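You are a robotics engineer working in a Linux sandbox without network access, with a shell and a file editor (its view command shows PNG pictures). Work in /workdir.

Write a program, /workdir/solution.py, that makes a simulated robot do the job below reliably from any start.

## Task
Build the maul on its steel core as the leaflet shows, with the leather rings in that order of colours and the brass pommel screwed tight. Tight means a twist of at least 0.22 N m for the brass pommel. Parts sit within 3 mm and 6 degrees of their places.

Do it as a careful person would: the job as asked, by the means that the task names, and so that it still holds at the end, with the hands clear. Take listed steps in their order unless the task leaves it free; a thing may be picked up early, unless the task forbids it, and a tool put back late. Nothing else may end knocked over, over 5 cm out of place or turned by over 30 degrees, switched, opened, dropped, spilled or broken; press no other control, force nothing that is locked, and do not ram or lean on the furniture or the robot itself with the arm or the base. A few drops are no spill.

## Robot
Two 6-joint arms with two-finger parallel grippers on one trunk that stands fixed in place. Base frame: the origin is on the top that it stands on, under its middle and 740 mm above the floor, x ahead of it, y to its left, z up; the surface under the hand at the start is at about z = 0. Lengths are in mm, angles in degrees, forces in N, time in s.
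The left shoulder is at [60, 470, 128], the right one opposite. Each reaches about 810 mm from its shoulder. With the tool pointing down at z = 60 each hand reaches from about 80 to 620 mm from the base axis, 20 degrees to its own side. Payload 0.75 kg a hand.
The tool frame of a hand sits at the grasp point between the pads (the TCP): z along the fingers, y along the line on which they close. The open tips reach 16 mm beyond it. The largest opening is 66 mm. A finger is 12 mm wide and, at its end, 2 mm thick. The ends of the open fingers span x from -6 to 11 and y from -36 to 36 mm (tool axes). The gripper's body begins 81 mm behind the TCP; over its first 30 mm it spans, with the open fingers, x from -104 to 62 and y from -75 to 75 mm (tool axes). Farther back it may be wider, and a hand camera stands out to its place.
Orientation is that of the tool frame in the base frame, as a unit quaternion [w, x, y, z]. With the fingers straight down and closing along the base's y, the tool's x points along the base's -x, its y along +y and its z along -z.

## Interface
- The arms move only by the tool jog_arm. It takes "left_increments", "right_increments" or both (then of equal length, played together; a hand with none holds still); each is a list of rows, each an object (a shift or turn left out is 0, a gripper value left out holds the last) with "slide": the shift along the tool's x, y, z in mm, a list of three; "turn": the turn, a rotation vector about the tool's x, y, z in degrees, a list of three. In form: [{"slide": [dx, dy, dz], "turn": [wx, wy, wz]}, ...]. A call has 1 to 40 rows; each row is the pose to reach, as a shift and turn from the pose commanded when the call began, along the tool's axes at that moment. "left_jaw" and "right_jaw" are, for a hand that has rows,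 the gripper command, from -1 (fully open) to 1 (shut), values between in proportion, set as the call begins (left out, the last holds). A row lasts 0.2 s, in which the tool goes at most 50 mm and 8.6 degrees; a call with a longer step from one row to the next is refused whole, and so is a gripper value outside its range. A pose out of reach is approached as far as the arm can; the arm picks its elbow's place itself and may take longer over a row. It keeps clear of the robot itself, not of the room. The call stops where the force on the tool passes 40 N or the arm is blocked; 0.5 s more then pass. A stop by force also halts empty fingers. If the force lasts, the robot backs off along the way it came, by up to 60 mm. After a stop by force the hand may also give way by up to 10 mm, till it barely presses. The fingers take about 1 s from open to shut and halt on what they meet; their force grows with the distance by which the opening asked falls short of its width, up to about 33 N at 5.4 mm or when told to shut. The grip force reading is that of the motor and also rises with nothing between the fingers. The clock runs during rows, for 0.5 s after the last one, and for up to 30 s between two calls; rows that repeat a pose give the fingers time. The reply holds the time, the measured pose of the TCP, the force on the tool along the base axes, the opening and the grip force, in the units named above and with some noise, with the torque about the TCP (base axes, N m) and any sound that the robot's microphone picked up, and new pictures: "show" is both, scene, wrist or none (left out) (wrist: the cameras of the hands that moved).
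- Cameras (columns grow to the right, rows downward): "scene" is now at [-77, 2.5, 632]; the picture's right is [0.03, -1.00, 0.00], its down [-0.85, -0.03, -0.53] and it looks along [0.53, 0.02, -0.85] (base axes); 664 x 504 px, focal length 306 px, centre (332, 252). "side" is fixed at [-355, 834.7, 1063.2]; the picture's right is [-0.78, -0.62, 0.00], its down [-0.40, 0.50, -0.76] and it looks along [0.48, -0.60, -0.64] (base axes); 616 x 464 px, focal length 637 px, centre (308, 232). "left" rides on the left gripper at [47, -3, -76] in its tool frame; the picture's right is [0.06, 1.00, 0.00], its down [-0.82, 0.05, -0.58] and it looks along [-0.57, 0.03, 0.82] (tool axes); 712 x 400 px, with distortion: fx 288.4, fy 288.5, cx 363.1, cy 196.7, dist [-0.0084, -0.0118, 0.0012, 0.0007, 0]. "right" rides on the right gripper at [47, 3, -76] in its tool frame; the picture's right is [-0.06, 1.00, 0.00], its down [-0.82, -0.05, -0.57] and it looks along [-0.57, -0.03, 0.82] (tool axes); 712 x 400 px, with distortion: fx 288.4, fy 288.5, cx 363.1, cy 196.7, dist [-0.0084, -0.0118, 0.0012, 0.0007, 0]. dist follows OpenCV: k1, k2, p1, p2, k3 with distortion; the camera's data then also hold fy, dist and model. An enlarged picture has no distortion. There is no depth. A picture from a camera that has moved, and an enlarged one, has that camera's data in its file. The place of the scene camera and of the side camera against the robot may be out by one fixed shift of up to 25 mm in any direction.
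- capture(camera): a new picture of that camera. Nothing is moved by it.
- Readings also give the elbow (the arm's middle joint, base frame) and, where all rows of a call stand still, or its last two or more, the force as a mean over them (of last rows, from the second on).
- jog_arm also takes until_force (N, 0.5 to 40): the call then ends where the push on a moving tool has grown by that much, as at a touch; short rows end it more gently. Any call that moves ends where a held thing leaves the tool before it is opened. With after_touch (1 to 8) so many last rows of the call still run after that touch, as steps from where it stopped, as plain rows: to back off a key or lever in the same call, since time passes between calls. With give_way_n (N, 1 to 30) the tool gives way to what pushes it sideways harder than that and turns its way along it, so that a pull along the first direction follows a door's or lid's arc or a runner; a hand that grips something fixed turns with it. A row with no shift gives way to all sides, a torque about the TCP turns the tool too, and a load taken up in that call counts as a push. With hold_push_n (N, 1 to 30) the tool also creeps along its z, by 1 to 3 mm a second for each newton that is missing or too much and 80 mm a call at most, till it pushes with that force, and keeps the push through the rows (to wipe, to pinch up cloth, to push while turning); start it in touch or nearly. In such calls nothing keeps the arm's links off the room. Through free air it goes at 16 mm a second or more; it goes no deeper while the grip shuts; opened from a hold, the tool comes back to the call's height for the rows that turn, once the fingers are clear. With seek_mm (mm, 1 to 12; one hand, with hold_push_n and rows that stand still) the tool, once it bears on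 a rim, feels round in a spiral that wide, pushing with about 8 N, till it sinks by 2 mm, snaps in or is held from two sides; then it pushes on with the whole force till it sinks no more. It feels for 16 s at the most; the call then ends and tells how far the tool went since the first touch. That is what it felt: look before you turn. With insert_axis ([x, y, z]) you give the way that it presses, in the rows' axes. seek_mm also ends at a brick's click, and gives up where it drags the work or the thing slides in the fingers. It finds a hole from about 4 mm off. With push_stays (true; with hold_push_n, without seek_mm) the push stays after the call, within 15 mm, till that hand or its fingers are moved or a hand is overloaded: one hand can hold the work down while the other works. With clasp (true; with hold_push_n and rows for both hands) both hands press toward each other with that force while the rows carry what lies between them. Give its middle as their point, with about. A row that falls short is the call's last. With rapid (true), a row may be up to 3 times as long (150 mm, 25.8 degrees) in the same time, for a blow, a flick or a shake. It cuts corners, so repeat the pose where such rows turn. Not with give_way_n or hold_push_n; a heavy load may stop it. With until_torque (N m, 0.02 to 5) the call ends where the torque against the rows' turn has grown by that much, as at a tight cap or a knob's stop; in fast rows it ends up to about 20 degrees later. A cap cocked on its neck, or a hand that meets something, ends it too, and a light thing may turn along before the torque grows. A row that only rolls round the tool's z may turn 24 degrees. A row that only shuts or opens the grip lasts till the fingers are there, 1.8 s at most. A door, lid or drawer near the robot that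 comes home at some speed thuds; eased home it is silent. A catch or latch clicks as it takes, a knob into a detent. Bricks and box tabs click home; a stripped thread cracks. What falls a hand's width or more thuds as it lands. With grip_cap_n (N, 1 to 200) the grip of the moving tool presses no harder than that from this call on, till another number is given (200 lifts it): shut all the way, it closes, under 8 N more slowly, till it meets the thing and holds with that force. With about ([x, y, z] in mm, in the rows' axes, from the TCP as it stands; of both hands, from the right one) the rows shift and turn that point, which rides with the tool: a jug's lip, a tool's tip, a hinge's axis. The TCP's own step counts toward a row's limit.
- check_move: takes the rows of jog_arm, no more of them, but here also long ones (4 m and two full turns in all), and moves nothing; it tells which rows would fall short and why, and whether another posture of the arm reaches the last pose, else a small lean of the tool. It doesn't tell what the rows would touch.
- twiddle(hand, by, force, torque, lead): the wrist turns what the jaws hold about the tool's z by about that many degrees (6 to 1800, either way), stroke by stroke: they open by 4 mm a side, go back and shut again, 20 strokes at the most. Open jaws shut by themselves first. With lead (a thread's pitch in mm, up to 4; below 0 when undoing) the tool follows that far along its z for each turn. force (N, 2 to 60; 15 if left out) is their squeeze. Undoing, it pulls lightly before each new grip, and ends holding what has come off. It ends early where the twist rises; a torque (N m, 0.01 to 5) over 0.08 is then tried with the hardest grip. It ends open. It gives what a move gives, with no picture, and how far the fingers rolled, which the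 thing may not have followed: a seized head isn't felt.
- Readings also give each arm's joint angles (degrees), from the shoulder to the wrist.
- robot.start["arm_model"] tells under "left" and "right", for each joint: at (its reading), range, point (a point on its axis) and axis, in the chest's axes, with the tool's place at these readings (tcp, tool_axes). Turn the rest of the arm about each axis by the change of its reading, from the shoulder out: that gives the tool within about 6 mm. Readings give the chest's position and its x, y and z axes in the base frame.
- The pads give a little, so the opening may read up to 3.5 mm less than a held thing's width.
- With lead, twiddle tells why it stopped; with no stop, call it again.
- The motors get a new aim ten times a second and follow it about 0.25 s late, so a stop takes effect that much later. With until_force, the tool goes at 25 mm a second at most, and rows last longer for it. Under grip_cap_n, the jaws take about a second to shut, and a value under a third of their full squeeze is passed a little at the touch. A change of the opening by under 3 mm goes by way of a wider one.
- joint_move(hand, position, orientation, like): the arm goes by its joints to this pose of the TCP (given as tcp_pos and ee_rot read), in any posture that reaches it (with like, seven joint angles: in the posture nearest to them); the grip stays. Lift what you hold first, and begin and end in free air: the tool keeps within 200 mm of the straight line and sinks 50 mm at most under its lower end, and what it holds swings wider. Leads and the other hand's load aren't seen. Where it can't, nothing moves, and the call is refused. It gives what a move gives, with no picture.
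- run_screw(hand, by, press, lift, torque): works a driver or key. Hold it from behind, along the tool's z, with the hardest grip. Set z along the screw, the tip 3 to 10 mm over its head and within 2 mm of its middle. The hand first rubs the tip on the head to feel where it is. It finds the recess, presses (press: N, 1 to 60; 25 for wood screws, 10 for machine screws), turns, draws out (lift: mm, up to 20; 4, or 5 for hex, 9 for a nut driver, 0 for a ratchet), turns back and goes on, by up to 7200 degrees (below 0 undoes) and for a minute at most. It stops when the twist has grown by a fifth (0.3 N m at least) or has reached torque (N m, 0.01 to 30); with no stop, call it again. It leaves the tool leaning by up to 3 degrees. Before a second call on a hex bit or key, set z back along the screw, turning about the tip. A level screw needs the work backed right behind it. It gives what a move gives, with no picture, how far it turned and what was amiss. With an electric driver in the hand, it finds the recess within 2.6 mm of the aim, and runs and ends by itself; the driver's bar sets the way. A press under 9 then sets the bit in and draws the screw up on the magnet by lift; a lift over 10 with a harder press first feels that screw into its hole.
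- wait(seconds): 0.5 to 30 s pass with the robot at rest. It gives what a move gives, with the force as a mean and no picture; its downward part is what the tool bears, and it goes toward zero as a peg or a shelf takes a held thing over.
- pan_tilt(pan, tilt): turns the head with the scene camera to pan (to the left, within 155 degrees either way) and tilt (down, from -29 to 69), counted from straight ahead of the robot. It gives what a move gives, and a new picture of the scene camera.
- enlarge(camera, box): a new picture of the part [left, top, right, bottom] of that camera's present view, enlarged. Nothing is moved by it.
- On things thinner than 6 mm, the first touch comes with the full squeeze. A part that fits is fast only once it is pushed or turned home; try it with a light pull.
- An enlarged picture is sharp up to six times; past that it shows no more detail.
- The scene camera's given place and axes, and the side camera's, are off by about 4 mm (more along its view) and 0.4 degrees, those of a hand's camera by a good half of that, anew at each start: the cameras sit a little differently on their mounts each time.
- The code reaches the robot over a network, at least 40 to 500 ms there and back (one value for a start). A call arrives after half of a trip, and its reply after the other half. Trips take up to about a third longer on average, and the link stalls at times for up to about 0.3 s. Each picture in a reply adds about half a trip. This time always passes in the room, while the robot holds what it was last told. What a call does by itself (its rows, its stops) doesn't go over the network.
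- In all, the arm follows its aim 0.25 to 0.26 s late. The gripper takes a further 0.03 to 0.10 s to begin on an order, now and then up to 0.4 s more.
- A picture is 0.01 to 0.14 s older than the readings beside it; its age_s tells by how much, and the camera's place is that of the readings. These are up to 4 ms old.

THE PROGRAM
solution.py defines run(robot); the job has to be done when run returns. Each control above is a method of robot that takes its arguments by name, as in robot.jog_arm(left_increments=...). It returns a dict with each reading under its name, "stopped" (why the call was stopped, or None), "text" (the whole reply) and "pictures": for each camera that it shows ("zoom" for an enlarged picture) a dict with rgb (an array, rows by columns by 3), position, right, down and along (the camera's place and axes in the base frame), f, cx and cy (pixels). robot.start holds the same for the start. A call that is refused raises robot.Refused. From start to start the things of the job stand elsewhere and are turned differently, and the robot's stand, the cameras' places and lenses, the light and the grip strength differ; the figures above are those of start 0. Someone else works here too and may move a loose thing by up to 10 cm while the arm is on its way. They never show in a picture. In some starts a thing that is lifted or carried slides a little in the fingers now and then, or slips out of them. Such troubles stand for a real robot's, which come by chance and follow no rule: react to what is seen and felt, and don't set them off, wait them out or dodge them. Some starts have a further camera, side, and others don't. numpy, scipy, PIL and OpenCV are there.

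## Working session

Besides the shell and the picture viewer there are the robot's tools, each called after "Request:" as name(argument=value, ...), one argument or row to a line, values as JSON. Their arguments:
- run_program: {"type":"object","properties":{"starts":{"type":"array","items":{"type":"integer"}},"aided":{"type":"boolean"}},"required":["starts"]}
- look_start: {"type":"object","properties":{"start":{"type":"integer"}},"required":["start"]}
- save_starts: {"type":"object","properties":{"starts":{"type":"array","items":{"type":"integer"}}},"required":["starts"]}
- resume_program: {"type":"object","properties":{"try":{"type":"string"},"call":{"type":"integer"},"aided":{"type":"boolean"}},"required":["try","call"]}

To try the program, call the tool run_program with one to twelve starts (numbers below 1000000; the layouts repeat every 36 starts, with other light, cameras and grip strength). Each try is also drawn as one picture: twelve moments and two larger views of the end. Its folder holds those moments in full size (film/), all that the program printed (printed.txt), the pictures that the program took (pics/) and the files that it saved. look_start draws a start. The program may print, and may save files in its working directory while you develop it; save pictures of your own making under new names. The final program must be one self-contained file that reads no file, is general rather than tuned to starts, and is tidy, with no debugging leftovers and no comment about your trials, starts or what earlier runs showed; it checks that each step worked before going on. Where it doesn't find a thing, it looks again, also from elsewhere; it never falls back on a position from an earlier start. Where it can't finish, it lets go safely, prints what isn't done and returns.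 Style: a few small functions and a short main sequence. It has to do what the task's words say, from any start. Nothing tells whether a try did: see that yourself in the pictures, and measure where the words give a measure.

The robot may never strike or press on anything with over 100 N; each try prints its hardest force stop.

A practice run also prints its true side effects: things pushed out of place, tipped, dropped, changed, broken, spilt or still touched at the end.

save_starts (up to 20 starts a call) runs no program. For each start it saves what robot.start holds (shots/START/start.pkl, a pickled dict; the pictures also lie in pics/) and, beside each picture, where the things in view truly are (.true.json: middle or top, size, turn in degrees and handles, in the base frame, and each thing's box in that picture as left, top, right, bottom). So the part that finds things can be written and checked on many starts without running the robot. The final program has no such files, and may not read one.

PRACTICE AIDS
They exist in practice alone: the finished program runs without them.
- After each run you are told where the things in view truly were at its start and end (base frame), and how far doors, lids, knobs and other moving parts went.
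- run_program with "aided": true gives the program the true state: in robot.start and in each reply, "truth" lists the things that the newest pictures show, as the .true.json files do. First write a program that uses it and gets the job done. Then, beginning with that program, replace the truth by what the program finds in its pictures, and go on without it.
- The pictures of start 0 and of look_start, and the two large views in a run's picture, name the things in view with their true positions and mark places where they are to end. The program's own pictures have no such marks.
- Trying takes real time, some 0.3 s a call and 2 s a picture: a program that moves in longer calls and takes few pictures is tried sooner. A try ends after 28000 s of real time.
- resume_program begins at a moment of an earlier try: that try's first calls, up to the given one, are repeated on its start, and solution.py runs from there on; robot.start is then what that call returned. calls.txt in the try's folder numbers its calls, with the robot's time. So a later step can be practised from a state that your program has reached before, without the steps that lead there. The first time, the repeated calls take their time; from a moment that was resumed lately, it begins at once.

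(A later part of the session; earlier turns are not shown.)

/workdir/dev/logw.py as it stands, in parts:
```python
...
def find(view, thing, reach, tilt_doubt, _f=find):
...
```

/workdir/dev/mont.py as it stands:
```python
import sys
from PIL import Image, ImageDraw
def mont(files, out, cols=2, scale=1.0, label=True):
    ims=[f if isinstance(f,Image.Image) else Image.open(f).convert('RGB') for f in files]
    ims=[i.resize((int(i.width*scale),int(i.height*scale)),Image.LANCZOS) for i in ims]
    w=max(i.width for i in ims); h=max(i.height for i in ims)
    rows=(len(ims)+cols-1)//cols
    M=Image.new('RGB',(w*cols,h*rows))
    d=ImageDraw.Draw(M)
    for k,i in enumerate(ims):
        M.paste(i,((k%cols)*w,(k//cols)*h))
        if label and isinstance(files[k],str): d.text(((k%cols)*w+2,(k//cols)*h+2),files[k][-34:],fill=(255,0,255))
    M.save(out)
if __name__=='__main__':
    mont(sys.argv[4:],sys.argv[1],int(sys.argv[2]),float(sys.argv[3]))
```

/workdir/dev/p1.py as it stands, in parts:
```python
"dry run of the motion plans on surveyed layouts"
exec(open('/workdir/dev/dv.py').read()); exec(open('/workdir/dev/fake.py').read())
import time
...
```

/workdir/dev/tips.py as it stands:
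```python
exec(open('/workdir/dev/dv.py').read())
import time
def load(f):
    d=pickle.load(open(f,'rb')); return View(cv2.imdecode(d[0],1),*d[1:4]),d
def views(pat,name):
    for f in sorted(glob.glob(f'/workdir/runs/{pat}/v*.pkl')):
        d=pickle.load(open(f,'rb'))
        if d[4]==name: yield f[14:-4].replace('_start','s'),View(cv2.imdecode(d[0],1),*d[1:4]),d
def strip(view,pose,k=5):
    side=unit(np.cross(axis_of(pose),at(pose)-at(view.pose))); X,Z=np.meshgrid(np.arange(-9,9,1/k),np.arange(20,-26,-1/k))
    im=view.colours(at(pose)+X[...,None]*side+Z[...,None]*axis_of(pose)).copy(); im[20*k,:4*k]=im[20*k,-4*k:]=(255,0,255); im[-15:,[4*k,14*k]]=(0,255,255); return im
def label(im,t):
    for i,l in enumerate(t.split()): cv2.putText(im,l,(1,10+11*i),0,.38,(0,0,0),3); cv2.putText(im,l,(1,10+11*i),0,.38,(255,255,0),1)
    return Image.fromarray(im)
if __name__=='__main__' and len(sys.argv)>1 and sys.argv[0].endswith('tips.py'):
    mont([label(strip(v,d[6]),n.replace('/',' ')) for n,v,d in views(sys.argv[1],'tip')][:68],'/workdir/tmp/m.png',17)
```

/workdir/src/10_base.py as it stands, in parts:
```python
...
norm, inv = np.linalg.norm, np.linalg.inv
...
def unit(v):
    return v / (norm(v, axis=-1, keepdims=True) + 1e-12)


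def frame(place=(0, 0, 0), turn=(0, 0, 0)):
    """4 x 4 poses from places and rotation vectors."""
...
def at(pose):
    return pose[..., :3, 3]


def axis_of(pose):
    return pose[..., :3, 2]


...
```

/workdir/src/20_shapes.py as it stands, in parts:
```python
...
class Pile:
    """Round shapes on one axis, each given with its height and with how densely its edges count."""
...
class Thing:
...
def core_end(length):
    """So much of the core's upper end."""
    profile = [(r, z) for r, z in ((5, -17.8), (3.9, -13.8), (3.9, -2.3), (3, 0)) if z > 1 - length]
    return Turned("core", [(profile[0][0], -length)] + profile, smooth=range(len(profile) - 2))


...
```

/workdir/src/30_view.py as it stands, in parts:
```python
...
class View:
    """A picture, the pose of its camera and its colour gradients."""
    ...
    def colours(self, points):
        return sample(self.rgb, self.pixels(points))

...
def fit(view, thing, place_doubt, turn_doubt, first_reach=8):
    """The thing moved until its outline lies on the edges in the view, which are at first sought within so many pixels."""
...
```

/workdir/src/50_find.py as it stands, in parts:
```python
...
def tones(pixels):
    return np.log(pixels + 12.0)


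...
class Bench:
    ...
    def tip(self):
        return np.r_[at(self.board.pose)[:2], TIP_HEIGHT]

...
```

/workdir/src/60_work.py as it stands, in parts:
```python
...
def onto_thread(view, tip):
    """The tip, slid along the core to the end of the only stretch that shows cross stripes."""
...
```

```bash
cd /workdir && cut -c1-200 runs/034_start7/log.txt | grep -vE 'find_tip|learn_sag' | head -60
```

```text
   1    0.0   find_fingers left True [ 2.1 -0.4 -3.5]
   4    3.6   find_fingers right True [-1.2  1.5  1.7]
  23    9.4   survey head 96 [310.    4.7 231. ] 10 {0: ([174, 82, 42], 24, 2.5), 1: ([434, -189, 14], 20, 1.8), 2: ([279, -72, 20], 0, 1.9), 3: ([260, 162, 20], 0, 2.3), 4: ([217, -294, 20], 0, 2.1),
  39   65.6   get_set [310.    4.7 231. ] [459.7 292.9   9.3]
  40   65.6   survey head 96 [310.    4.7 231. ] 10 {0: ([174, 82, 42], 24, 2.5), 1: ([434, -189, 14], 20, 1.8), 2: ([279, -72, 20], 0, 1.9), 3: ([260, 162, 20], 0, 2.3), 4: ([217, -294, 20], 0, 2.1),
  40   65.6   next_part ok
  40   65.6   plan_grasp ===== 0 head left [-76.   4. 122.   4.  30.  37.] lean 35
  42   70.3      d009 sight_part<pick left head 0.17 exp [173.6  82.2  42.1] off [-10.8  -0.4  17.6] 1.2 true [113.  67.  35.] tilt 0 core tilt 0 0.4s
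  42   70.3      d010 sight_part<pick left head 0.25 exp [173.6  82.2  42.1] off [ -1.8  -4.4 -11.2] 18.8 true [113.  67.  35.] tilt 0 core tilt 0 0.5s
  42   70.3   SETBACK in pick the head is not where it was
  43   74.4   stand_back ok
  44   74.4      d011 shows_stacked<<genexpr> scene head 0.16 exp [310.    4.7  59. ] off [ 13.1   3.4 -20.2] 0.2 true [113.  67.  35.] tilt 0 core tilt 0 0.3s
  45   74.4      d012 shows_stacked<<genexpr> left head 0.16 exp [310.    4.7  59. ] off [  4.7 -22.1 -17.7] 0.3 true [113.  67.  35.] tilt 0 core tilt 0 0.5s
  46   74.4      d013 shows_stacked<<genexpr> right head 0.24 exp [310.    4.7  59. ] off [  7.3 -11.   10.6] 0.7 true [113.  67.  35.] tilt 0 core tilt 0 0.5s
  46   74.4   check_stack False 0 core tilt 0
  48   74.4   survey head 96 [310.    4.7 231. ] 10 {0: ([113, 66, 35], 0, 2.7), 1: ([434, -189, 14], 20, 1.8), 2: ([279, -72, 20], 0, 1.9), 3: ([260, 162, 20], 0, 2.3), 4: ([217, -294, 20], 0, 2.1), 
  48   74.4   next_part ok
  48   74.4   plan_grasp ===== 0 head right [ 73.  33.  83.  39.  57. -87.] lean 35
  50   82.4      d014 sight_part<pick right head 0.19 exp [112.8  66.3  35. ] off [15.1 12.3 20.6] 4.7 true [113.  67.  35.] tilt 0 core tilt 0 0.4s
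  50   82.4      d015 sight_part<pick right head 0.25 exp [112.8  66.3  35. ] off [ -5.2 -16.   14. ] 20.0 true [113.  67.  35.] tilt 0 core tilt 0 0.3s
  50   82.4   SETBACK in pick the head is not where it was
  51   87.4   stand_back ok
  52   87.4      d016 shows_stacked<<genexpr> scene head 0.14 exp [310.    4.7  59. ] off [ 12.1   3.3 -18.4] 0.4 true [113.  67.  35.] tilt 0 core tilt 0 0.3s
  53   87.4      d017 shows_stacked<<genexpr> left head 0.16 exp [310.    4.7  59. ] off [  3.6 -13.3  -8.6] 0.2 true [113.  67.  35.] tilt 0 core tilt 0 0.3s
  54   87.4      d018 shows_stacked<<genexpr> right head 0.25 exp [310.    4.7  59. ] off [  7.9 -14.   14.8] 0.9 true [113.  67.  35.] tilt 0 core tilt 0 0.3s
  54   87.4   check_stack False 0 core tilt 0
  56   87.4   survey head 96 [310.    4.7 231. ] 10 {0: ([113, 66, 35], 0, 2.7), 1: ([434, -189, 14], 20, 1.8), 2: ([279, -72, 20], 0, 1.9), 3: ([260, 162, 20], 0, 2.3), 4: ([217, -294, 20], 0, 2.1), 
  56   87.4   next_part ok
  56   87.4   plan_grasp ===== 0 head right [ 73.  33.  83.  39.  57. -87.] lean 35
  58   95.1      d019 sight_part<pick right head 0.20 exp [112.8  66.3  35. ] off [-3.  -6.2  6.9] 6.1 true [113.  67.  35.] tilt 0 core tilt 0 0.7s
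  58   95.1      d020 sight_part<pick right head 0.22 exp [112.8  66.3  35. ] off [ -9.2 -14.   12.9] 19.6 true [113.  67.  35.] tilt 0 core tilt 0 0.7s
  58   95.1   SETBACK in pick the head is not where it was
  59  101.0   stand_back ok
  60  101.0      d021 shows_stacked<<genexpr> scene head 0.14 exp [310.    4.7  59. ] off [  9.9   3.9 -15.5] 0.6 true [113.  67.  35.] tilt 0 core tilt 0 0.3s
  61  101.0      d022 shows_stacked<<genexpr> left head 0.17 exp [310.    4.7  59. ] off [ 0.2 16.9  0.7] 0.0 true [113.  67.  35.] tilt 0 core tilt 0 0.3s
  62  101.0      d023 shows_stacked<<genexpr> right head 0.24 exp [310.    4.7  59. ] off [9.4 2.4 4.6] 0.7 true [113.  67.  35.] tilt 0 core tilt 0 0.3s
  62  101.0   check_stack False 0 core tilt 0
  64  101.0   survey head 96 [310.    4.7 231. ] 10 {0: ([113, 66, 35], 0, 2.7), 1: ([434, -189, 14], 20, 1.8), 2: ([279, -72, 20], 0, 1.9), 3: ([260, 162, 20], 0, 2.3), 4: ([217, -294, 20], 0, 2.1), 
  64  101.0   next_part ok
  64  101.0   plan_grasp ===== 0 head right [ 73.  33.  83.  39.  57. -87.] lean 35
  66  108.9      d024 sight_part<pick right head 0.21 exp [112.8  66.3  35. ] off [ 7.5 25.3 15.1] 5.3 true [113.  67.  35.] tilt 0 core tilt 0 0.4s
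  66  108.9      d025 sight_part<pick right head 0.26 exp [112.8  66.3  35. ] off [ -5.4 -14.3  13.2] 20.2 true [113.  67.  35.] tilt 0 core tilt 0 0.4s
  66  108.9   SETBACK in pick the head is not where it was
  67  114.1   stand_back ok
  68  114.1      d026 shows_stacked<<genexpr> scene head 0.16 exp [310.    4.7  59. ] off [ 10.8   3.5 -16.7] 0.3 true [113.  67.  35.] tilt 0 core tilt 0 0.3s
  69  114.1      d027 shows_stacked<<genexpr> left head 0.18 exp [310.    4.7  59. ] off [-0.1 16.4  0.2] 0.3 true [113.  67.  35.] tilt 0 core tilt 0 0.3s
  70  114.1      d028 shows_stacked<<genexpr> right head 0.24 exp [310.    4.7  59. ] off [  7.9 -14.   15.1] 0.8 true [113.  67.  35.] tilt 0 core tilt 0 0.3s
  70  114.1   check_stack False 0 core tilt 0
  72  114.1   survey head 96 [310.    4.7 231. ] 10 {0: ([113, 66, 35], 0, 2.7), 1: ([434, -189, 14], 20, 1.8), 2: ([279, -72, 20], 0, 1.9), 3: ([260, 162, 20], 0, 2.3), 4: ([217, -294, 20], 0, 2.1), 
  72  114.1   next_part ok
  72  114.1   plan_grasp ===== 0 head right [ 73.  33.  83.  39.  57. -87.] lean 35
  74  122.6      d029 sight_part<pick right head 0.19 exp [112.8  66.3  35. ] off [-9.6 -4.3  4.6] 4.8 true [113.  67.  35.] tilt 0 core tilt 0 0.4s
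  74  122.6      d030 sight_part<pick right head 0.20 exp [112.8  66.3  35. ] off [ 4.5 16.4 11.9] 18.0 true [113.  67.  35.] tilt 0 core tilt 0 0.4s
  74  122.6   SETBACK in pick the head is not where it was
  75  127.8   stand_back ok
  76  127.8      d031 shows_stacked<<genexpr> scene head 0.16 exp [310.    4.7  59. ] off [-31.4   9.2  27.9] 0.8 true [113.  67.  35.] tilt 0 core tilt 0 0.4s
  77  127.8      d032 shows_stacked<<genexpr> left head 0.16 exp [310.    4.7  59. ] off [ 0.3 14.7 -1.6] 0.1 true [113.  67.  35.] tilt 0 core tilt 0 0.3s
  78  127.8      d033 shows_stacked<<genexpr> right head 0.24 exp [310.    4.7  59. ] off [  7.7 -12.   13. ] 0.8 true [113.  67.  35.] tilt 0 core tilt 0 0.4s
  78  127.8   check_stack False 0 core tilt 0
  78  127.8 END real 307 cpu 47
```

```bash
cd /workdir && awk '/===== 8/{f=1} f' runs/034_start17/log.txt | cut -c1-200 | grep -vE 'find_tip|sight_over|settle' | head -70
```

```text
 329  631.3   plan_grasp ===== 8 ferrule left [ -34.  -14.  148.   -1.   49. -133.] lean 35
 331  640.2      d079 sight_part<pick left ferrule 0.15 exp [217.3 355.2  13.1] off [ -5.4  -6.6 -22. ] 6.4 true [308. 386.   5.] tilt 0 core tilt 0 0.4s
 331  640.2      d080 sight_part<pick left ferrule 0.18 exp [217.3 355.2  13.1] off [ -6.3  -6.2 -25.7] 13.2 true [308. 386.   5.] tilt 0 core tilt 0 0.4s
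 331  640.2   SETBACK in pick the ferrule is not where it was
 332  648.4   stand_back ok
 333  648.4      d081 shows_stacked<<genexpr> scene ferrule 0.56 exp [310.5  56.2 215. ] off [ 11.5   1.5 -22.1] 0.2 true [308. 386.   5.] tilt 0 core tilt 0 0.3s
 334  648.4      d082 shows_stacked<<genexpr> left ferrule 0.43 exp [310.5  56.2 215. ] off [  2.6 -12.4 -14.4] 0.8 true [308. 386.   5.] tilt 0 core tilt 0 0.1s
 335  648.4      d083 shows_stacked<<genexpr> right ferrule 0.46 exp [310.5  56.2 215. ] off [  3.1  13.9 -12.6] 0.2 true [308. 386.   5.] tilt 0 core tilt 0 0.2s
 335  648.4   check_stack False 8 core tilt 0
 337  648.4   survey head 96 [310.5  56.2 231. ] 3 {8: ([308, 388, 5], 0, 1.9), 9: ([326, -33, 23], 0, 0.9)}
 337  648.4   next_part ok
 337  648.4   plan_grasp ===== 8 ferrule left [ -31.   17.  118.   17.   77. -159.] lean 35
 339  661.1      d084 sight_part<pick left ferrule 0.79 exp [308.4 387.9   5. ] off [-0.5 -1.5  1.6] 1.2 true [308. 386.   5.] tilt 0 core tilt 0 0.3s
 339  661.1   learn_sag left [ -31.   14.  114.   16.   84. -158.] [ 2.3  0.4 -0.3 -3.3  0.9  0.2]
 342  664.8      d085 sight_part<pick left ferrule 0.83 exp [308.4 387.9   5. ] off [ 0.1  0.1 -0.2] 0.9 true [308. 386.   5.] tilt 0 core tilt 0 0.3s
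 342  664.8   learn_sag left [ -31.   15.  116.   16.   81. -158.] [ 2.5  0.1 -0.1 -3.5  0.7  0.2]
 346  671.2   grip left 0 33.0 32.8
 348  672.9      d086 sight_part<check_load left ferrule 0.80 exp [315.2 375.7  47.4] off [ 1.2  0.5 -0. ] 0.4 true [316. 374.  48.] tilt 0 core tilt 0 0.2s
 348  672.9   check_load [10.7 -1.1 16.5] [-32.6  -0.2 -47.2]
 348  672.9   pick ok
 361  704.8   enter True (0, 0) [ -0.6  -0.7 -10.6] [-0.4 -1.8  6.7]
 362  706.4   thread [-0.7 -0.5  6.8] [ 0.2 -2.8  7.4]
 363  707.9   grip left 52.0 52.2 0.0
 366  717.1   stand_back ok
 367  717.1      d091 shows_stacked<<genexpr> scene ferrule 0.76 exp [310.5  56.2 215. ] off [-2.4 -1.3  3.2] 0.3 true [310.  55. 215.] tilt 0 core tilt 0 0.3s
 367  717.1   check_stack True 9 core tilt 0
 368  717.1   survey head 96 [310.5  56.2 231. ] 2 {9: ([326, -33, 23], 0, 0.9)}
 368  717.1   next_part ok
 368  717.1   plan_grasp ===== 9 brass pommel right [ 53.  23. 105.  39.  25. -59.] lean 35
 370  722.8      d092 sight_part<pick right brass pommel 0.69 exp [325.6 -33.2  23.2] off [ 1.2 -6.3 -6.5] 2.3 true [325. -34.  23.] tilt 0 core tilt 0 0.3s
 370  722.8   learn_sag right [ 52.  15. 106.  32.  30. -52.] [ 1.1  0.8 -0.6 -2.2  0.3 -1.1]
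 373  726.7      d093 sight_part<pick right brass pommel 0.50 exp [325.6 -33.2  23.2] off [-0.2 -1.7 -0.1] 2.3 true [325. -34.  23.] tilt 0 core tilt 0 0.2s
 373  726.7   learn_sag right [ 53.  19. 106.  35.  28. -55.] [ 1.3  1.  -0.8 -2.4  0.  -1.3]
 378  734.9   grip right 0 35.1 33.3
 380  736.6      d094 sight_part<check_load right brass pommel 0.18 exp [324.2 -44.8  66.5] off [-9.3 11.8  4.5] 5.0 true [322. -40.  23.] tilt 0 core tilt 0 0.2s
 380  736.6      d095 sight_part<check_load right brass pommel 0.24 exp [324.2 -44.8  66.5] off [-10.2  10.2   2. ] 22.0 true [322. -40.  23.] tilt 0 core tilt 0 0.2s
 380  736.6   SETBACK in check_load the brass pommel has shifted in the fingers
 380  736.6   SETBACK in pick the brass pommel has shifted in the fingers
 381  738.7    STOP stopped in row 1 (right hand): the held thing left the tool; the commanded pose is now the measured one ['right']
 381  738.7   SETBACK in stand_back the brass pommel slipped out of the fingers
 382  742.1   stand_back ok
 383  742.1      d096 shows_stacked<<genexpr> scene brass pommel 0.53 exp [310.5  56.2 231.2] off [ 20.8   3.  -38.2] 0.2 true [322. -40.  23.] tilt 0 core tilt 0 0.3s
 383  742.1   check_stack True 10 core tilt 0
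 385  746.3      d097 sight_part<reach_round_pommel left brass pommel 0.24 exp [310.5  56.2 237.2] off [  3.4 -10.3   1.7] 2.8 true [322. -40.  23.] tilt 0 core tilt 0 0.2s
 385  746.3      d098 sight_part<reach_round_pommel left brass pommel 0.25 exp [310.5  56.2 237.2] off [  3.5 -10.3   1.6] 3.4 true [322. -40.  23.] tilt 0 core tilt 0 0.2s
 385  746.3   SETBACK in screw_down the pommel does not show on the core
 386  748.4   grip left 54.2 54.0 0.1
 388  753.6   stand_back ok
 390  756.9      d099 sight_part<reach_round_pommel left brass pommel 0.24 exp [310.5  56.2 237.2] off [ 2.8 -2.6  5. ] 6.3 true [322. -40.  23.] tilt 0 core tilt 0 0.2s
 390  756.9      d100 sight_part<reach_round_pommel left brass pommel 0.25 exp [310.5  56.2 237.2] off [ 2.4 -1.7  5. ] 10.3 true [322. -40.  23.] tilt 0 core tilt 0 0.2s
 390  756.9   SETBACK in screw_down the pommel does not show on the core
 391  759.0   grip left 54.2 54.0 0.0
 393  764.2   travel OFF right [-1.2  0.6  9.1] 2.1
 393  764.2   stand_back ok
 393  764.2 END real 1315 cpu 80
```

```bash
cd /workdir && python3 dev/mont.py tmp/m.png 2 0.9 runs/034_start7/d014.jpg runs/034_start7/d029.jpg runs/034_start17/d094.jpg runs/034_start17/d096.jpg; grep learn_sag runs/034_start7/log.txt; grep -h 'shows_stacked' runs/03[34]*/log.txt | sed -E 's/.*genexpr> //; s/exp \[[^]]*\]//' | awk '{print}' | grep -E 'pommel' | cut -c1-100
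```

```text
  25   35.4   learn_sag left [-26.   5. 109. -61.  64. 101.] [ 0.5  0.6 -0.8 -1.6  0.5 -1.4]
  27   40.8   learn_sag left [-86. -15. 130.  64.  36. -87.] [ 0.3  0.3 -1.1 -2.2 -0.3 -2.1]
  29   43.9   learn_sag left [-62.   7.  81.   1.  55.  -1.] [ 0.5  0.5 -1.  -2.2  0.1 -2. ]
  31   47.8   learn_sag left [-27. -28. 107. -18.  86.  52.] [ 0.6  0.6 -1.  -1.7 -0.  -1.8]
  33   53.4   learn_sag right [  30.    7.  110.   57.   65. -103.] [ 2.1  1.8  1.5 -3.1  2.4 -1.6]
scene brass pommel 0.81  off [-2.6 -0.4 10.1] 0.4 true [360.   5. 238.] tilt 0 core tilt 0 0.4s
scene brass pommel 0.78  off [-0.2  1.1  8.4] 0.4 true [360. -45. 238.] tilt 0 core tilt 0 0.3s
scene brass pommel 0.75  off [-0.8  1.5  8.5] 0.5 true [310.  55. 238.] tilt 0 core tilt 0 0.2s
scene brass pommel 0.79  off [-2.4  1.3 10.8] 0.9 true [310. -45. 238.] tilt 0 core tilt 0 0.2s
scene brass pommel 0.80  off [-1.1 -0.6  9.1] 0.4 true [310.  55. 238.] tilt 0 core tilt 0 0.3s
scene brass pommel 0.70  off [-3.9  0.7 11.2] 0.1 true [360.   5. 238.] tilt 0 core tilt 0 0.3s
scene brass pommel 0.68  off [-2.4 -2.   9.9] 0.1 true [360.   5. 238.] tilt 0 core tilt 0 0.2s
scene brass pommel 0.53  off [ 20.8   3.  -38.2] 0.2 true [322. -40.  23.] tilt 0 core tilt 0 0.3s
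scene brass pommel 0.72  off [-0.9  1.8  9.2] 0.3 true [310.  55. 238.] tilt 0 core tilt 0 0.2s
scene brass pommel 0.73  off [ 0.3 -0.1  7.2] 0.6 true [310. -44. 238.] tilt 0 core tilt 0 0.2s
scene brass pommel 0.77  off [ 0.5 -0.5  7.4] 0.5 true [310. -45. 238.] tilt 0 core tilt 0 0.2s
scene brass pommel 0.72  off [-1.2  0.9  9.3] 0.6 true [310. -45. 238.] tilt 0 core tilt 0 0.3s
scene brass pommel 0.73  off [-0.4  2.   8.3] 0.2 true [360. -45. 238.] tilt 0 core tilt 0 0.2s
scene brass pommel 0.76  off [2.  0.4 5.1] 0.4 true [310. -45. 238.] tilt 0 core tilt 0 0.2s
```

View /workdir/tmp/m.png

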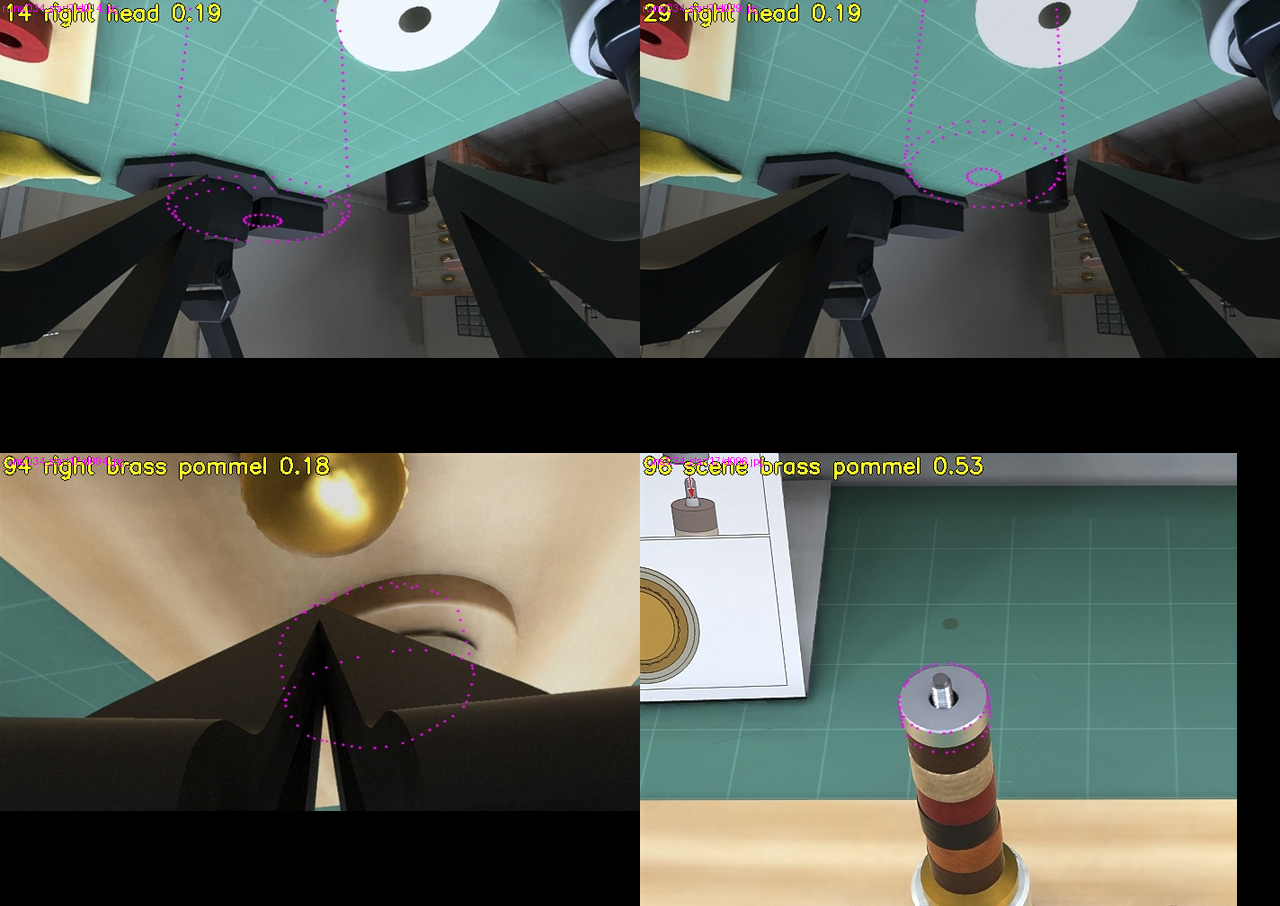

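```bash
cd /workdir && python3 dev/mont.py tmp/m.png 2 0.9 runs/034_start7/d00[5-8].jpg; grep -E 'd00[1-8]' runs/034_start7/log.txt | cut -c1-130; for d in runs/03[34]*; do echo $d $(grep -E 'find_tip<get_set' $d/log.txt | sed -E 's/.*tip ([0-9.]+) exp.*off (\[[^]]*\]) ([0-9.]+).*/\1\2\3/; s/\.[0-9]? / /g; s/ +/ /g' | tr '\n' ' '); done
```

```text
  25   35.4      d001 find_tip<get_set left tip 0.73 exp [310.    4.7 231. ] off [-22.    4.   -6.9] 0.4  core tilt 0 0.6s
  27   40.8      d002 find_tip<get_set left tip 0.72 exp [310.    4.7 231. ] off [ 8.7 -1.5 -2.9] 2.2  core tilt 0 0.7s
  29   43.9      d003 find_tip<get_set left tip 0.79 exp [310.    4.7 231. ] off [ 1.5 -2.1 -1.6] 0.4  core tilt 0 0.7s
  31   47.8      d004 find_tip<get_set left tip 0.80 exp [310.    4.7 231. ] off [-2.6 -6.4 -1.7] 0.6  core tilt 0 0.6s
  33   53.4      d005 find_tip<get_set right tip 0.58 exp [310.    4.7 231. ] off [22.4 75.8 46.7] 0.8  core tilt 0 0.4s
  35   58.9      d006 find_tip<get_set right tip 0.30 exp [310.    4.7 231. ] off [-26.1   1.8 -13.8] 1.1  core tilt 0 0.5s
  37   61.8      d007 find_tip<get_set right tip 0.33 exp [310.    4.7 231. ] off [-3.1  7.7 27.1] 0.5  core tilt 0 0.7s
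  39   65.6      d008 find_tip<get_set right tip 0.32 exp [310.    4.7 231. ] off [-23.9 -11.5 -12.6] 2.0  core tilt 0 0.5s
runs/033_start0 0.77[ -7 -8 -14.6]4.7 0.62[ 0 -12 -16.9]2.2 0.81[ 6 -3 3.9]1.2 0.73[23 -0 -6.2]1.2 0.81[-7 2 17.2]0.7 0.46[ 8 0 -26.1]1.8 0.77[-3 1 -1.9]0.9 0.76[-10 29 -6.5]1.6
runs/033_start17 0.75[-21 -3 -12.9]1.6 0.53[ 2 -13 -24.6]0.2 0.77[ 1 -4 -0.5]0.6 0.74[ 9 -7 -2.1]0.7 0.79[ 3 -1 21 ]1.2 0.68[ -5 -3 -24.1]1.6 0.81[-11 -2 -3.7]1.2 0.72[-10 25 2.5]1.1
runs/033_start2
runs/033_start3 0.78[-6 -2 0.1]2.0 0.75[-13 -5 -9.9]1.1 0.81[-10 -0 -1.4]0.6 0.69[ -2 -11 6.2]0.3 0.75[-19 3 -7.9]1.0 0.53[-5 9 -9.8]1.3 0.76[-5 3 -2 ]0.3 0.75[1 2 4.6]0.8
runs/033_start4 0.78[-19 -0 -6.9]0.6 0.54[ 0 -6 -9 ]0.8 0.85[ 0 -4 -0.2]0.2 0.76[ 3 -10 -2.2]0.3 0.79[-14 4 0.3]3.0 0.54[ 12 -10 -16 ]1.2 0.76[-8 1 -3.8]0.9 0.73[ 3 -4 -4.2]0.4
runs/033_start9 0.75[-9 0 6.5]1.3 0.73[-1 -4 -1.1]0.4 0.81[-4 -0 -0.8]0.3 0.74[ 1 -9 1.3]0.9 0.72[-16 -4 6.2]2.6 0.55[ 15 -1 -16.6]2.1 0.78[ 4 1 -4.9]0.4 0.76[-6 3 -0.6]0.6
runs/034_start1 0.76[-19 -3 -13 ]1.1 0.69[-5 -9 12.7]1.5 0.84[-0 -3 0.5]0.4 0.75[ 9 -7 -1.2]0.6 0.69[-29 8 -4.1]1.8 0.53[12 10 -2.3]0.4 0.69[ 6 5 -1.5]0.6 0.70[ 1 1 -3.2]0.6
runs/034_start12 0.73[ 8 -0 24.4]4.3 0.74[ 6 0 -5.6]0.8 0.75[ 0 1 -2.4]0.3 0.73[-3 -6 -1.7]0.9 0.68[-1 -0 18 ]3.0 0.51[ 7 -1 -21.3]1.1 0.73[-0 0 -4.3]0.7 0.72[-6 4 1.1]0.7
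runs/034_start13 0.85[-15 6 3.8]1.2 0.56[ 0 1 -26.2]1.6 0.78[-5 0 -0.4]0.9 0.78[ -8 -10 0.4]0.5 0.82[-21 1 -2.9]0.7 0.54[ 2 3 -16.6]0.3 0.80[-1 1 -2.6]0.2 0.73[-0 23 -5.6]0.8
runs/034_start15 0.83[-9 2 9.9]2.7 0.67[ 4 2 -2.3]1.3 0.74[ 1 -0 -2.3]0.1 0.76[-1 -6 -1.8]0.7 0.77[-20 2 -6.9]3.9 0.67[10 10 20.2]1.6 0.72[ 7 4 -0.4]0.9 0.77[12 -0 -4.8]0.8
runs/034_start17 0.75[-21 -3 -13 ]1.7 0.49[ 2 -13 -25.8]0.1 0.77[ 1 -4 -0.3]0.9 0.72[ 9 -7 -1.9]0.6 0.81[ 3 -1 21.2]1.2 0.66[ -4 -3 -24.1]1.5 0.83[-11 -1 -4.3]0.9 0.72[-9 25 2.7]1.1
runs/034_start18 0.82[-0 2 25.9]0.5 0.60[ 18 -20 -21.9]1.8 0.79[-10 0 -1.2]1.2 0.73[-12 -12 5 ]1.2 0.79[-18 8 -14.8]1.2 0.65[-0 12 18.7]2.1 0.82[3 3 1.3]0.8 0.70[14 15 -6.5]0.3
runs/034_start19 0.80[-15 2 1 ]0.5 0.55[ 4 2 -25.9]1.3 0.85[ 0 -0 -2.6]0.3 0.78[-3 -7 -0.3]0.9 0.79[-17 4 2.4]2.8 0.45[ 6 7 -18.2]0.3 0.75[ 4 4 -1.1]0.2 0.80[ 7 16 -7.6]0.9
runs/034_start2 0.82[-18 2 -4.6]1.7 0.50[ 35 -20 -21.1]1.6 0.78[-1 -0 -1.2]0.7 0.77[ -8 -12 -2.3]0.9 0.79[-10 3 2.7]0.9 0.73[ 4 2 -5.9]1.6 0.78[-1 2 -0.3]0.8 0.77[ 0 23 -6.9]0.8
runs/034_start36 0.79[ -7 -6 -14.7]4.8 0.55[ 1 -14 -18.7]1.2 0.82[ 2 -3 15.5]1.2 0.79[19 2 -5.4]1.2 0.83[-6 1 18.5]0.8 0.71[ 5 -1 -15.1]2.6 0.74[-3 1 -2.8]0.6 0.72[-9 21 -3.2]1.4
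runs/034_start5 0.78[-26 -2 -20.4]1.8 0.68[ 3 -8 24.8]1.9 0.76[ 8 -1 3.1]0.9 0.73[13 -2 -3.2]0.7 0.54[ 6 -3 27.2]1.2 0.69[ 2 -4 -23.8]0.9 0.75[-6 0 -4.9]1.4 0.71[-16 11 4.5]1.7
runs/034_start6 0.76[-14 3 5.9]2.8 0.68[14 -3 0.8]1.7 0.83[ 4 -1 -3.2]0.7 0.82[-0 -6 -3.8]0.7 0.77[-15 3 -7.3]1.4 0.55[ -7 5 -16.5]0.2 0.81[-6 2 -1.3]0.4 0.76[ 1 15 1.6]0.3
runs/034_start7 0.73[-22 4 -6.9]0.4 0.72[ 8 -1 -2.9]2.2 0.79[ 1 -2 -1.6]0.4 0.80[-2 -6 -1.7]0.6 0.58[22 75 46.7]0.8 0.30[-26 1 -13.8]1.1 0.33[-3 7 27.1]0.5 0.32[-23 -11 -12.6]2.0
```

View /workdir/tmp/m.png

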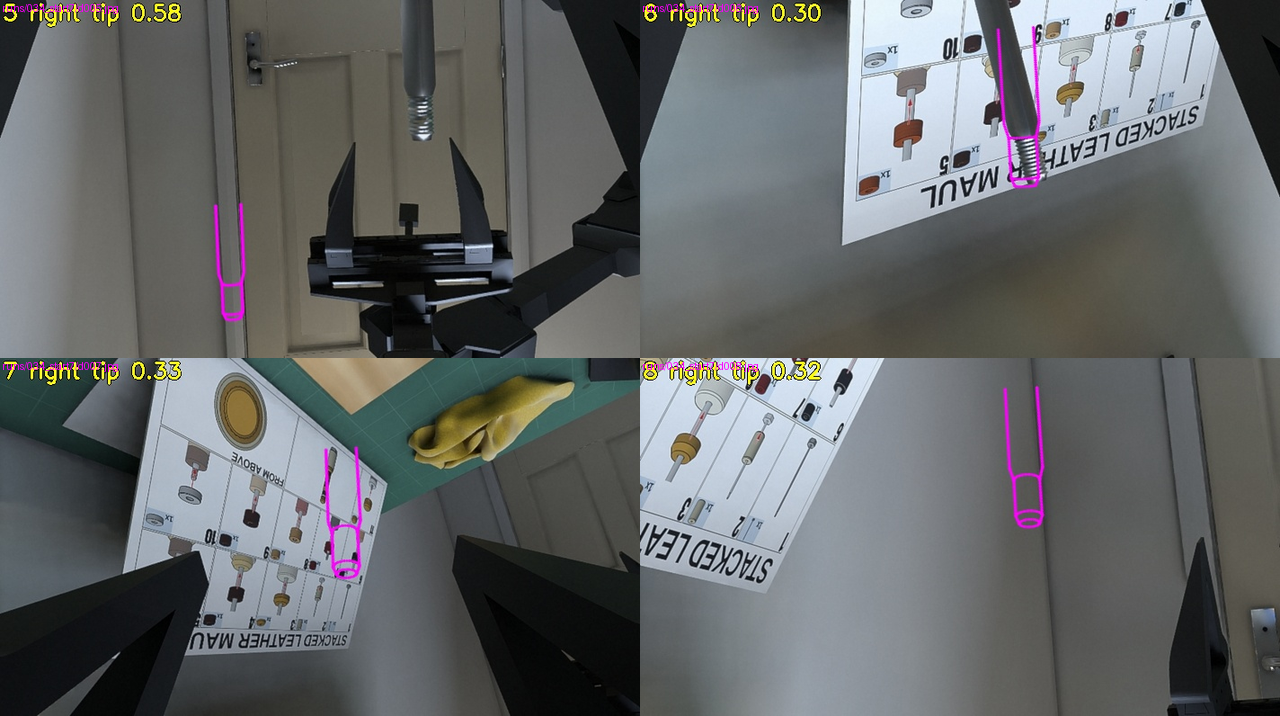

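```bash
cd /workdir && cat dev/tips2.py && cat > dev/t5.py <<'EOF'
"stripe score of true and false tip fits"
exec(open('/workdir/dev/dv.py').read())
def stripes(view, tip):
    up, heights = axis_of(tip.pose), np.arange(-60, 50, 0.5)
    across = np.outer(np.linspace(-2.5, 2.5, 11), unit(np.cross(up, at(tip.pose) - at(view.pose))))
    strip = cv2.blur(tones(view.colours(at(tip.pose) + np.outer(heights, up)[:, None] + across)), (3, 1))
    change = abs(np.diff(strip.mean(axis=2), axis=0)).mean(axis=1)
    pattern = np.repeat([-0.8, 0, 1, 0, -0.8], [20, 2, 29, 2, 12])
    c=np.correlate(change ** 2 / (change ** 2 + 0.03 ** 2), pattern)/29
    return c[66:75].max()
for d in sorted(glob.glob('/workdir/runs/034*'))[int(sys.argv[1])::2]:
    for k in range(1,9):
        png,pose,f,c,name,exp,seen,reach,td,who,truth,n=pickle.load(open(f'{d}/v{k:03d}.pkl','rb'))
        view=View(cv2.imdecode(png,1),pose,f,c); shape=Pile((core_end(45),0,3))
        out=[]
        for a in (0,-40,40):
            t=find(view,Thing(shape,frame(at(seen)+a*pose[:3,0])),20,2)
            if unit(at(view.pose) - at(exp))[2] < 0.4: t=fit(view, onto_thread(view, t), 2, 2, 4)
            out.append(f'{t.score:.2f}/{stripes(view,t):.2f}/{norm(at(t.pose)-at(pose))-norm(at(exp)-at(pose)):.0f}')
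        print(d[-7:],k,f'{unit(at(view.pose) - at(exp))[2]:.1f}',*out,end=' | ' if k%2 else '\n')
EOF
(python3 dev/t5.py 0 > tmp/a0.txt & python3 dev/t5.py 1 > tmp/a1.txt; wait); cat tmp/a0.txt tmp/a1.txt
```

```text
exec(open('/workdir/dev/tips.py').read())
class B: pass
def mkb(d):
    b=B(); b.tip=at(d[5]); c=[t for t in d[10] if t['name']=='maul core']
    n=d[11] if len(d)>11 else sum(norm(np.subtract(t['centre'],c[0]['centre'])[:2])<6 and 40<t['centre'][2]<225 for t in d[10] if t['name']!='maul core')
    b.top=height_of(n); b.stack=[Thing(STEPS[k],frame((*b.tip[:2],height_of(k)+STEPS[k].half))) for k in range(n)]; return b
if sys.argv[0].endswith('tips2.py'):
    ims=[]; lo,hi=map(int,sys.argv[2:4])
    for n,v,d in itertools.islice(views(sys.argv[1],'tip'),lo,hi):
        t=find_tip(v,mkb(d),max(d[7],20)); ims.append(label(strip(v,t.pose),n.replace('/',' ')+f' {t.score:.2f}'))
    mont(ims,'/workdir/tmp/m.png',17)
_start1 1 -0.2 0.75/0.88/5 0.13/0.55/1 0.26/0.34/30 | _start1 2 -0.2 0.66/0.80/5 0.05/0.11/16 0.03/0.09/1
_start1 3 0.6 0.85/0.58/2 0.25/0.17/23 0.32/-0.23/56 | _start1 4 0.3 0.60/0.83/10 0.20/0.38/23 0.08/0.35/-7
_start1 5 -0.2 0.70/0.79/16 0.38/0.61/-4 0.53/0.33/78 | _start1 6 -0.2 0.65/0.77/18 0.11/0.39/54 0.26/0.78/33
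_start1 7 0.6 0.69/0.52/8 0.20/0.09/17 0.23/0.07/9 | _start1 8 0.3 0.65/0.84/4 0.18/0.46/24 0.14/0.24/-3
start13 1 -0.2 0.70/0.58/-2 0.19/0.49/16 0.15/0.53/29 | start13 2 -0.2 0.64/0.78/33 0.08/0.08/8 0.05/0.05/3
start13 3 0.6 0.78/0.54/-3 0.24/0.44/17 0.13/0.11/-16 | start13 4 0.3 0.70/0.87/9 0.18/0.39/38 0.11/0.36/34
start13 5 -0.2 0.81/0.82/6 0.77/0.11/93 0.58/0.02/81 | start13 6 -0.2 0.69/0.82/6 0.21/0.35/18 0.27/0.76/24
start13 7 0.6 0.80/0.25/2 0.24/0.32/2 0.32/0.18/-5 | start13 8 0.3 0.73/0.83/21 0.19/0.38/40 0.61/0.07/32
start17 1 -0.2 0.74/0.76/7 0.17/0.48/16 0.12/0.39/19 | start17 2 -0.2 0.46/0.81/14 0.07/0.09/0 0.07/0.01/-6
start17 3 0.6 0.77/0.46/4 0.24/0.13/-12 0.13/0.18/20 | start17 4 0.3 0.72/0.78/10 0.10/0.40/22 0.13/0.38/49
start17 5 -0.2 0.81/0.83/3 0.67/0.08/77 0.65/0.04/85 | start17 6 -0.1 0.62/0.85/-8 0.27/0.69/-15 0.25/0.68/9
start17 7 0.6 0.83/0.31/-2 0.27/-0.29/-5 0.24/0.10/6 | start17 8 0.3 0.70/0.86/23 0.11/0.57/31 0.10/0.41/46
start19 1 -0.2 0.78/0.86/1 0.16/0.71/-13 0.12/0.36/16 | start19 2 -0.2 0.57/0.74/37 0.06/0.11/-16 0.09/0.10/15
start19 3 0.6 0.85/0.55/1 0.24/0.66/6 0.13/0.14/13 | start19 4 0.3 0.71/0.84/7 0.14/0.36/5 0.13/0.15/-12
start19 5 -0.2 0.79/0.77/9 0.59/0.09/74 0.54/0.45/86 | start19 6 -0.1 0.63/0.83/12 0.26/0.68/25 0.28/0.73/17
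start19 7 0.6 0.75/0.57/5 0.27/0.59/-18 0.25/0.56/11 | start19 8 0.3 0.74/0.81/20 0.14/0.42/13 0.54/0.06/22
start36 1 -0.2 0.78/0.77/5 0.23/0.45/12 0.13/0.46/21 | start36 2 -0.2 0.42/0.29/16 0.09/0.14/14 0.12/0.03/14
start36 3 0.6 0.82/0.50/-5 0.23/0.40/-10 0.25/0.02/12 | start36 4 0.3 0.69/0.75/3 0.18/0.35/20 0.14/0.24/-5
start36 5 -0.2 0.83/0.82/6 0.64/0.07/77 0.66/0.35/89 | start36 6 -0.2 0.69/0.90/1 0.26/0.59/8 0.27/0.71/22
start36 7 0.6 0.74/0.24/1 0.20/0.31/-14 0.28/0.66/1 | start36 8 0.3 0.64/0.84/21 0.12/0.85/43 0.49/0.07/72
_start6 1 -0.2 0.76/0.79/1 0.28/0.42/-2 0.16/0.41/8 | _start6 2 -0.2 0.63/0.76/13 0.12/0.07/5 0.09/0.13/18
_start6 3 0.6 0.82/0.55/4 0.19/0.02/-16 0.28/-0.22/-15 | _start6 4 0.3 0.74/0.78/8 0.12/0.42/-20 0.11/0.19/-20
_start6 5 -0.2 0.74/0.77/6 0.40/0.53/-3 0.27/0.37/92 | _start6 6 -0.1 0.66/0.76/-2 0.16/0.24/-9 0.20/0.29/-2
_start6 7 0.6 0.81/0.43/-0 0.25/-0.12/-18 0.26/0.20/6 | _start6 8 0.3 0.69/0.75/15 0.14/0.58/46 0.53/0.13/27
start12 1 -0.2 0.73/0.77/4 0.24/0.40/-16 0.19/0.46/19 | start12 2 -0.2 0.73/0.81/3 0.06/0.08/6 0.04/0.04/17
start12 3 0.6 0.75/0.36/1 0.24/0.66/7 0.23/0.08/36 | start12 4 0.3 0.62/0.78/7 0.16/0.37/23 0.09/0.17/-24
start12 5 -0.2 0.68/0.73/4 0.61/0.12/79 0.53/0.08/72 | start12 6 -0.2 0.59/0.75/4 0.20/0.76/31 0.28/0.64/3
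start12 7 0.6 0.73/0.37/3 0.31/0.37/-20 0.26/0.04/-1 | start12 8 0.3 0.67/0.69/2 0.18/0.60/8 0.56/0.18/25
start15 1 -0.2 0.83/0.52/1 0.23/0.46/14 0.20/0.59/-2 | start15 2 -0.2 0.67/0.87/1 0.04/0.07/11 0.03/0.01/29
start15 3 0.6 0.74/0.54/1 0.20/0.14/8 0.10/0.29/35 | start15 4 0.3 0.65/0.84/7 0.15/0.48/-16 0.07/0.18/-25
start15 5 -0.2 0.77/0.75/7 0.43/0.62/-0 0.33/0.38/79 | start15 6 -0.1 0.66/0.77/18 0.23/0.75/38 0.26/0.72/24
start15 7 0.6 0.72/0.41/6 0.28/-0.43/-12 0.29/0.47/24 | start15 8 0.3 0.66/0.84/4 0.18/0.70/47 0.60/0.07/29
start18 1 -0.2 0.82/0.80/4 0.11/0.47/10 0.10/0.65/-12 | start18 2 -0.2 0.60/0.72/26 0.08/0.10/51 0.08/0.07/52
start18 3 0.6 0.79/0.41/-4 0.22/0.07/19 0.30/0.39/16 | start18 4 0.3 0.68/0.82/9 0.16/0.42/-9 0.05/0.37/-23
start18 5 -0.2 0.80/0.78/11 0.31/0.62/-21 0.53/0.02/73 | start18 6 -0.2 0.60/0.78/13 0.22/0.54/42 0.25/0.40/38
start18 7 0.6 0.82/0.37/3 0.24/0.40/-2 0.25/0.04/3 | start18 8 0.3 0.68/0.87/18 0.27/0.09/38 0.55/0.07/28
_start2 1 -0.2 0.82/0.81/1 0.11/0.64/19 0.10/0.42/11 | _start2 2 -0.2 0.60/0.75/40 0.05/0.01/64 0.04/0.08/22
_start2 3 0.6 0.78/0.58/0 0.21/0.52/15 0.10/0.27/12 | _start2 4 0.3 0.70/0.84/12 0.15/0.36/11 0.11/0.14/3
_start2 5 -0.2 0.79/0.77/6 0.66/0.10/82 0.55/0.44/92 | _start2 6 -0.1 0.70/0.81/4 0.19/0.74/37 0.29/0.72/19
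_start2 7 0.6 0.78/0.26/1 0.23/0.52/-4 0.38/0.34/15 | _start2 8 0.3 0.74/0.81/25 0.17/0.34/44 0.13/0.26/46
_start5 1 -0.2 0.64/0.61/5 0.08/0.59/33 0.08/0.66/-10 | _start5 2 -0.2 0.59/0.76/14 0.03/0.04/51 0.03/0.09/45
_start5 3 0.6 0.76/0.52/4 0.21/0.07/11 0.13/-0.21/-6 | _start5 4 0.3 0.74/0.84/6 0.20/0.38/24 0.09/0.42/31
_start5 5 -0.2 0.66/0.79/4 0.70/0.08/75 0.65/0.04/84 | _start5 6 -0.1 0.68/0.85/-3 0.17/0.82/6 0.24/0.67/14
_start5 7 0.6 0.75/0.32/0 0.27/-0.36/-11 0.20/0.23/-8 | _start5 8 0.3 0.63/0.91/7 0.15/0.41/13 0.24/0.45/44
_start7 1 -0.2 0.73/0.81/1 0.15/0.48/6 0.13/0.38/3 | _start7 2 -0.2 0.68/0.80/7 0.09/0.05/37 0.08/0.11/17
_start7 3 0.6 0.79/0.51/3 0.24/0.64/-9 0.17/0.01/14 | _start7 4 0.3 0.64/0.80/6 0.17/0.32/50 0.12/0.22/-25
_start7 5 -0.2 0.62/0.07/134 0.34/0.09/107 0.30/0.56/40 | _start7 6 -0.2 0.29/0.89/-30 0.33/0.44/-37 0.31/0.63/25
_start7 7 0.6 0.33/0.18/-3 0.46/0.50/17 0.25/0.01/8 | _start7 8 0.3 0.21/0.02/-23 0.19/0.48/7 0.53/0.53/9
```

```bash
cd /workdir && python3 dev/mont.py tmp/m.png 2 0.9 runs/034_start36/d002.jpg runs/034_start17/d002.jpg runs/034_start2/d002.jpg runs/034_start19/d006.jpg
```

```text
(no output)
```

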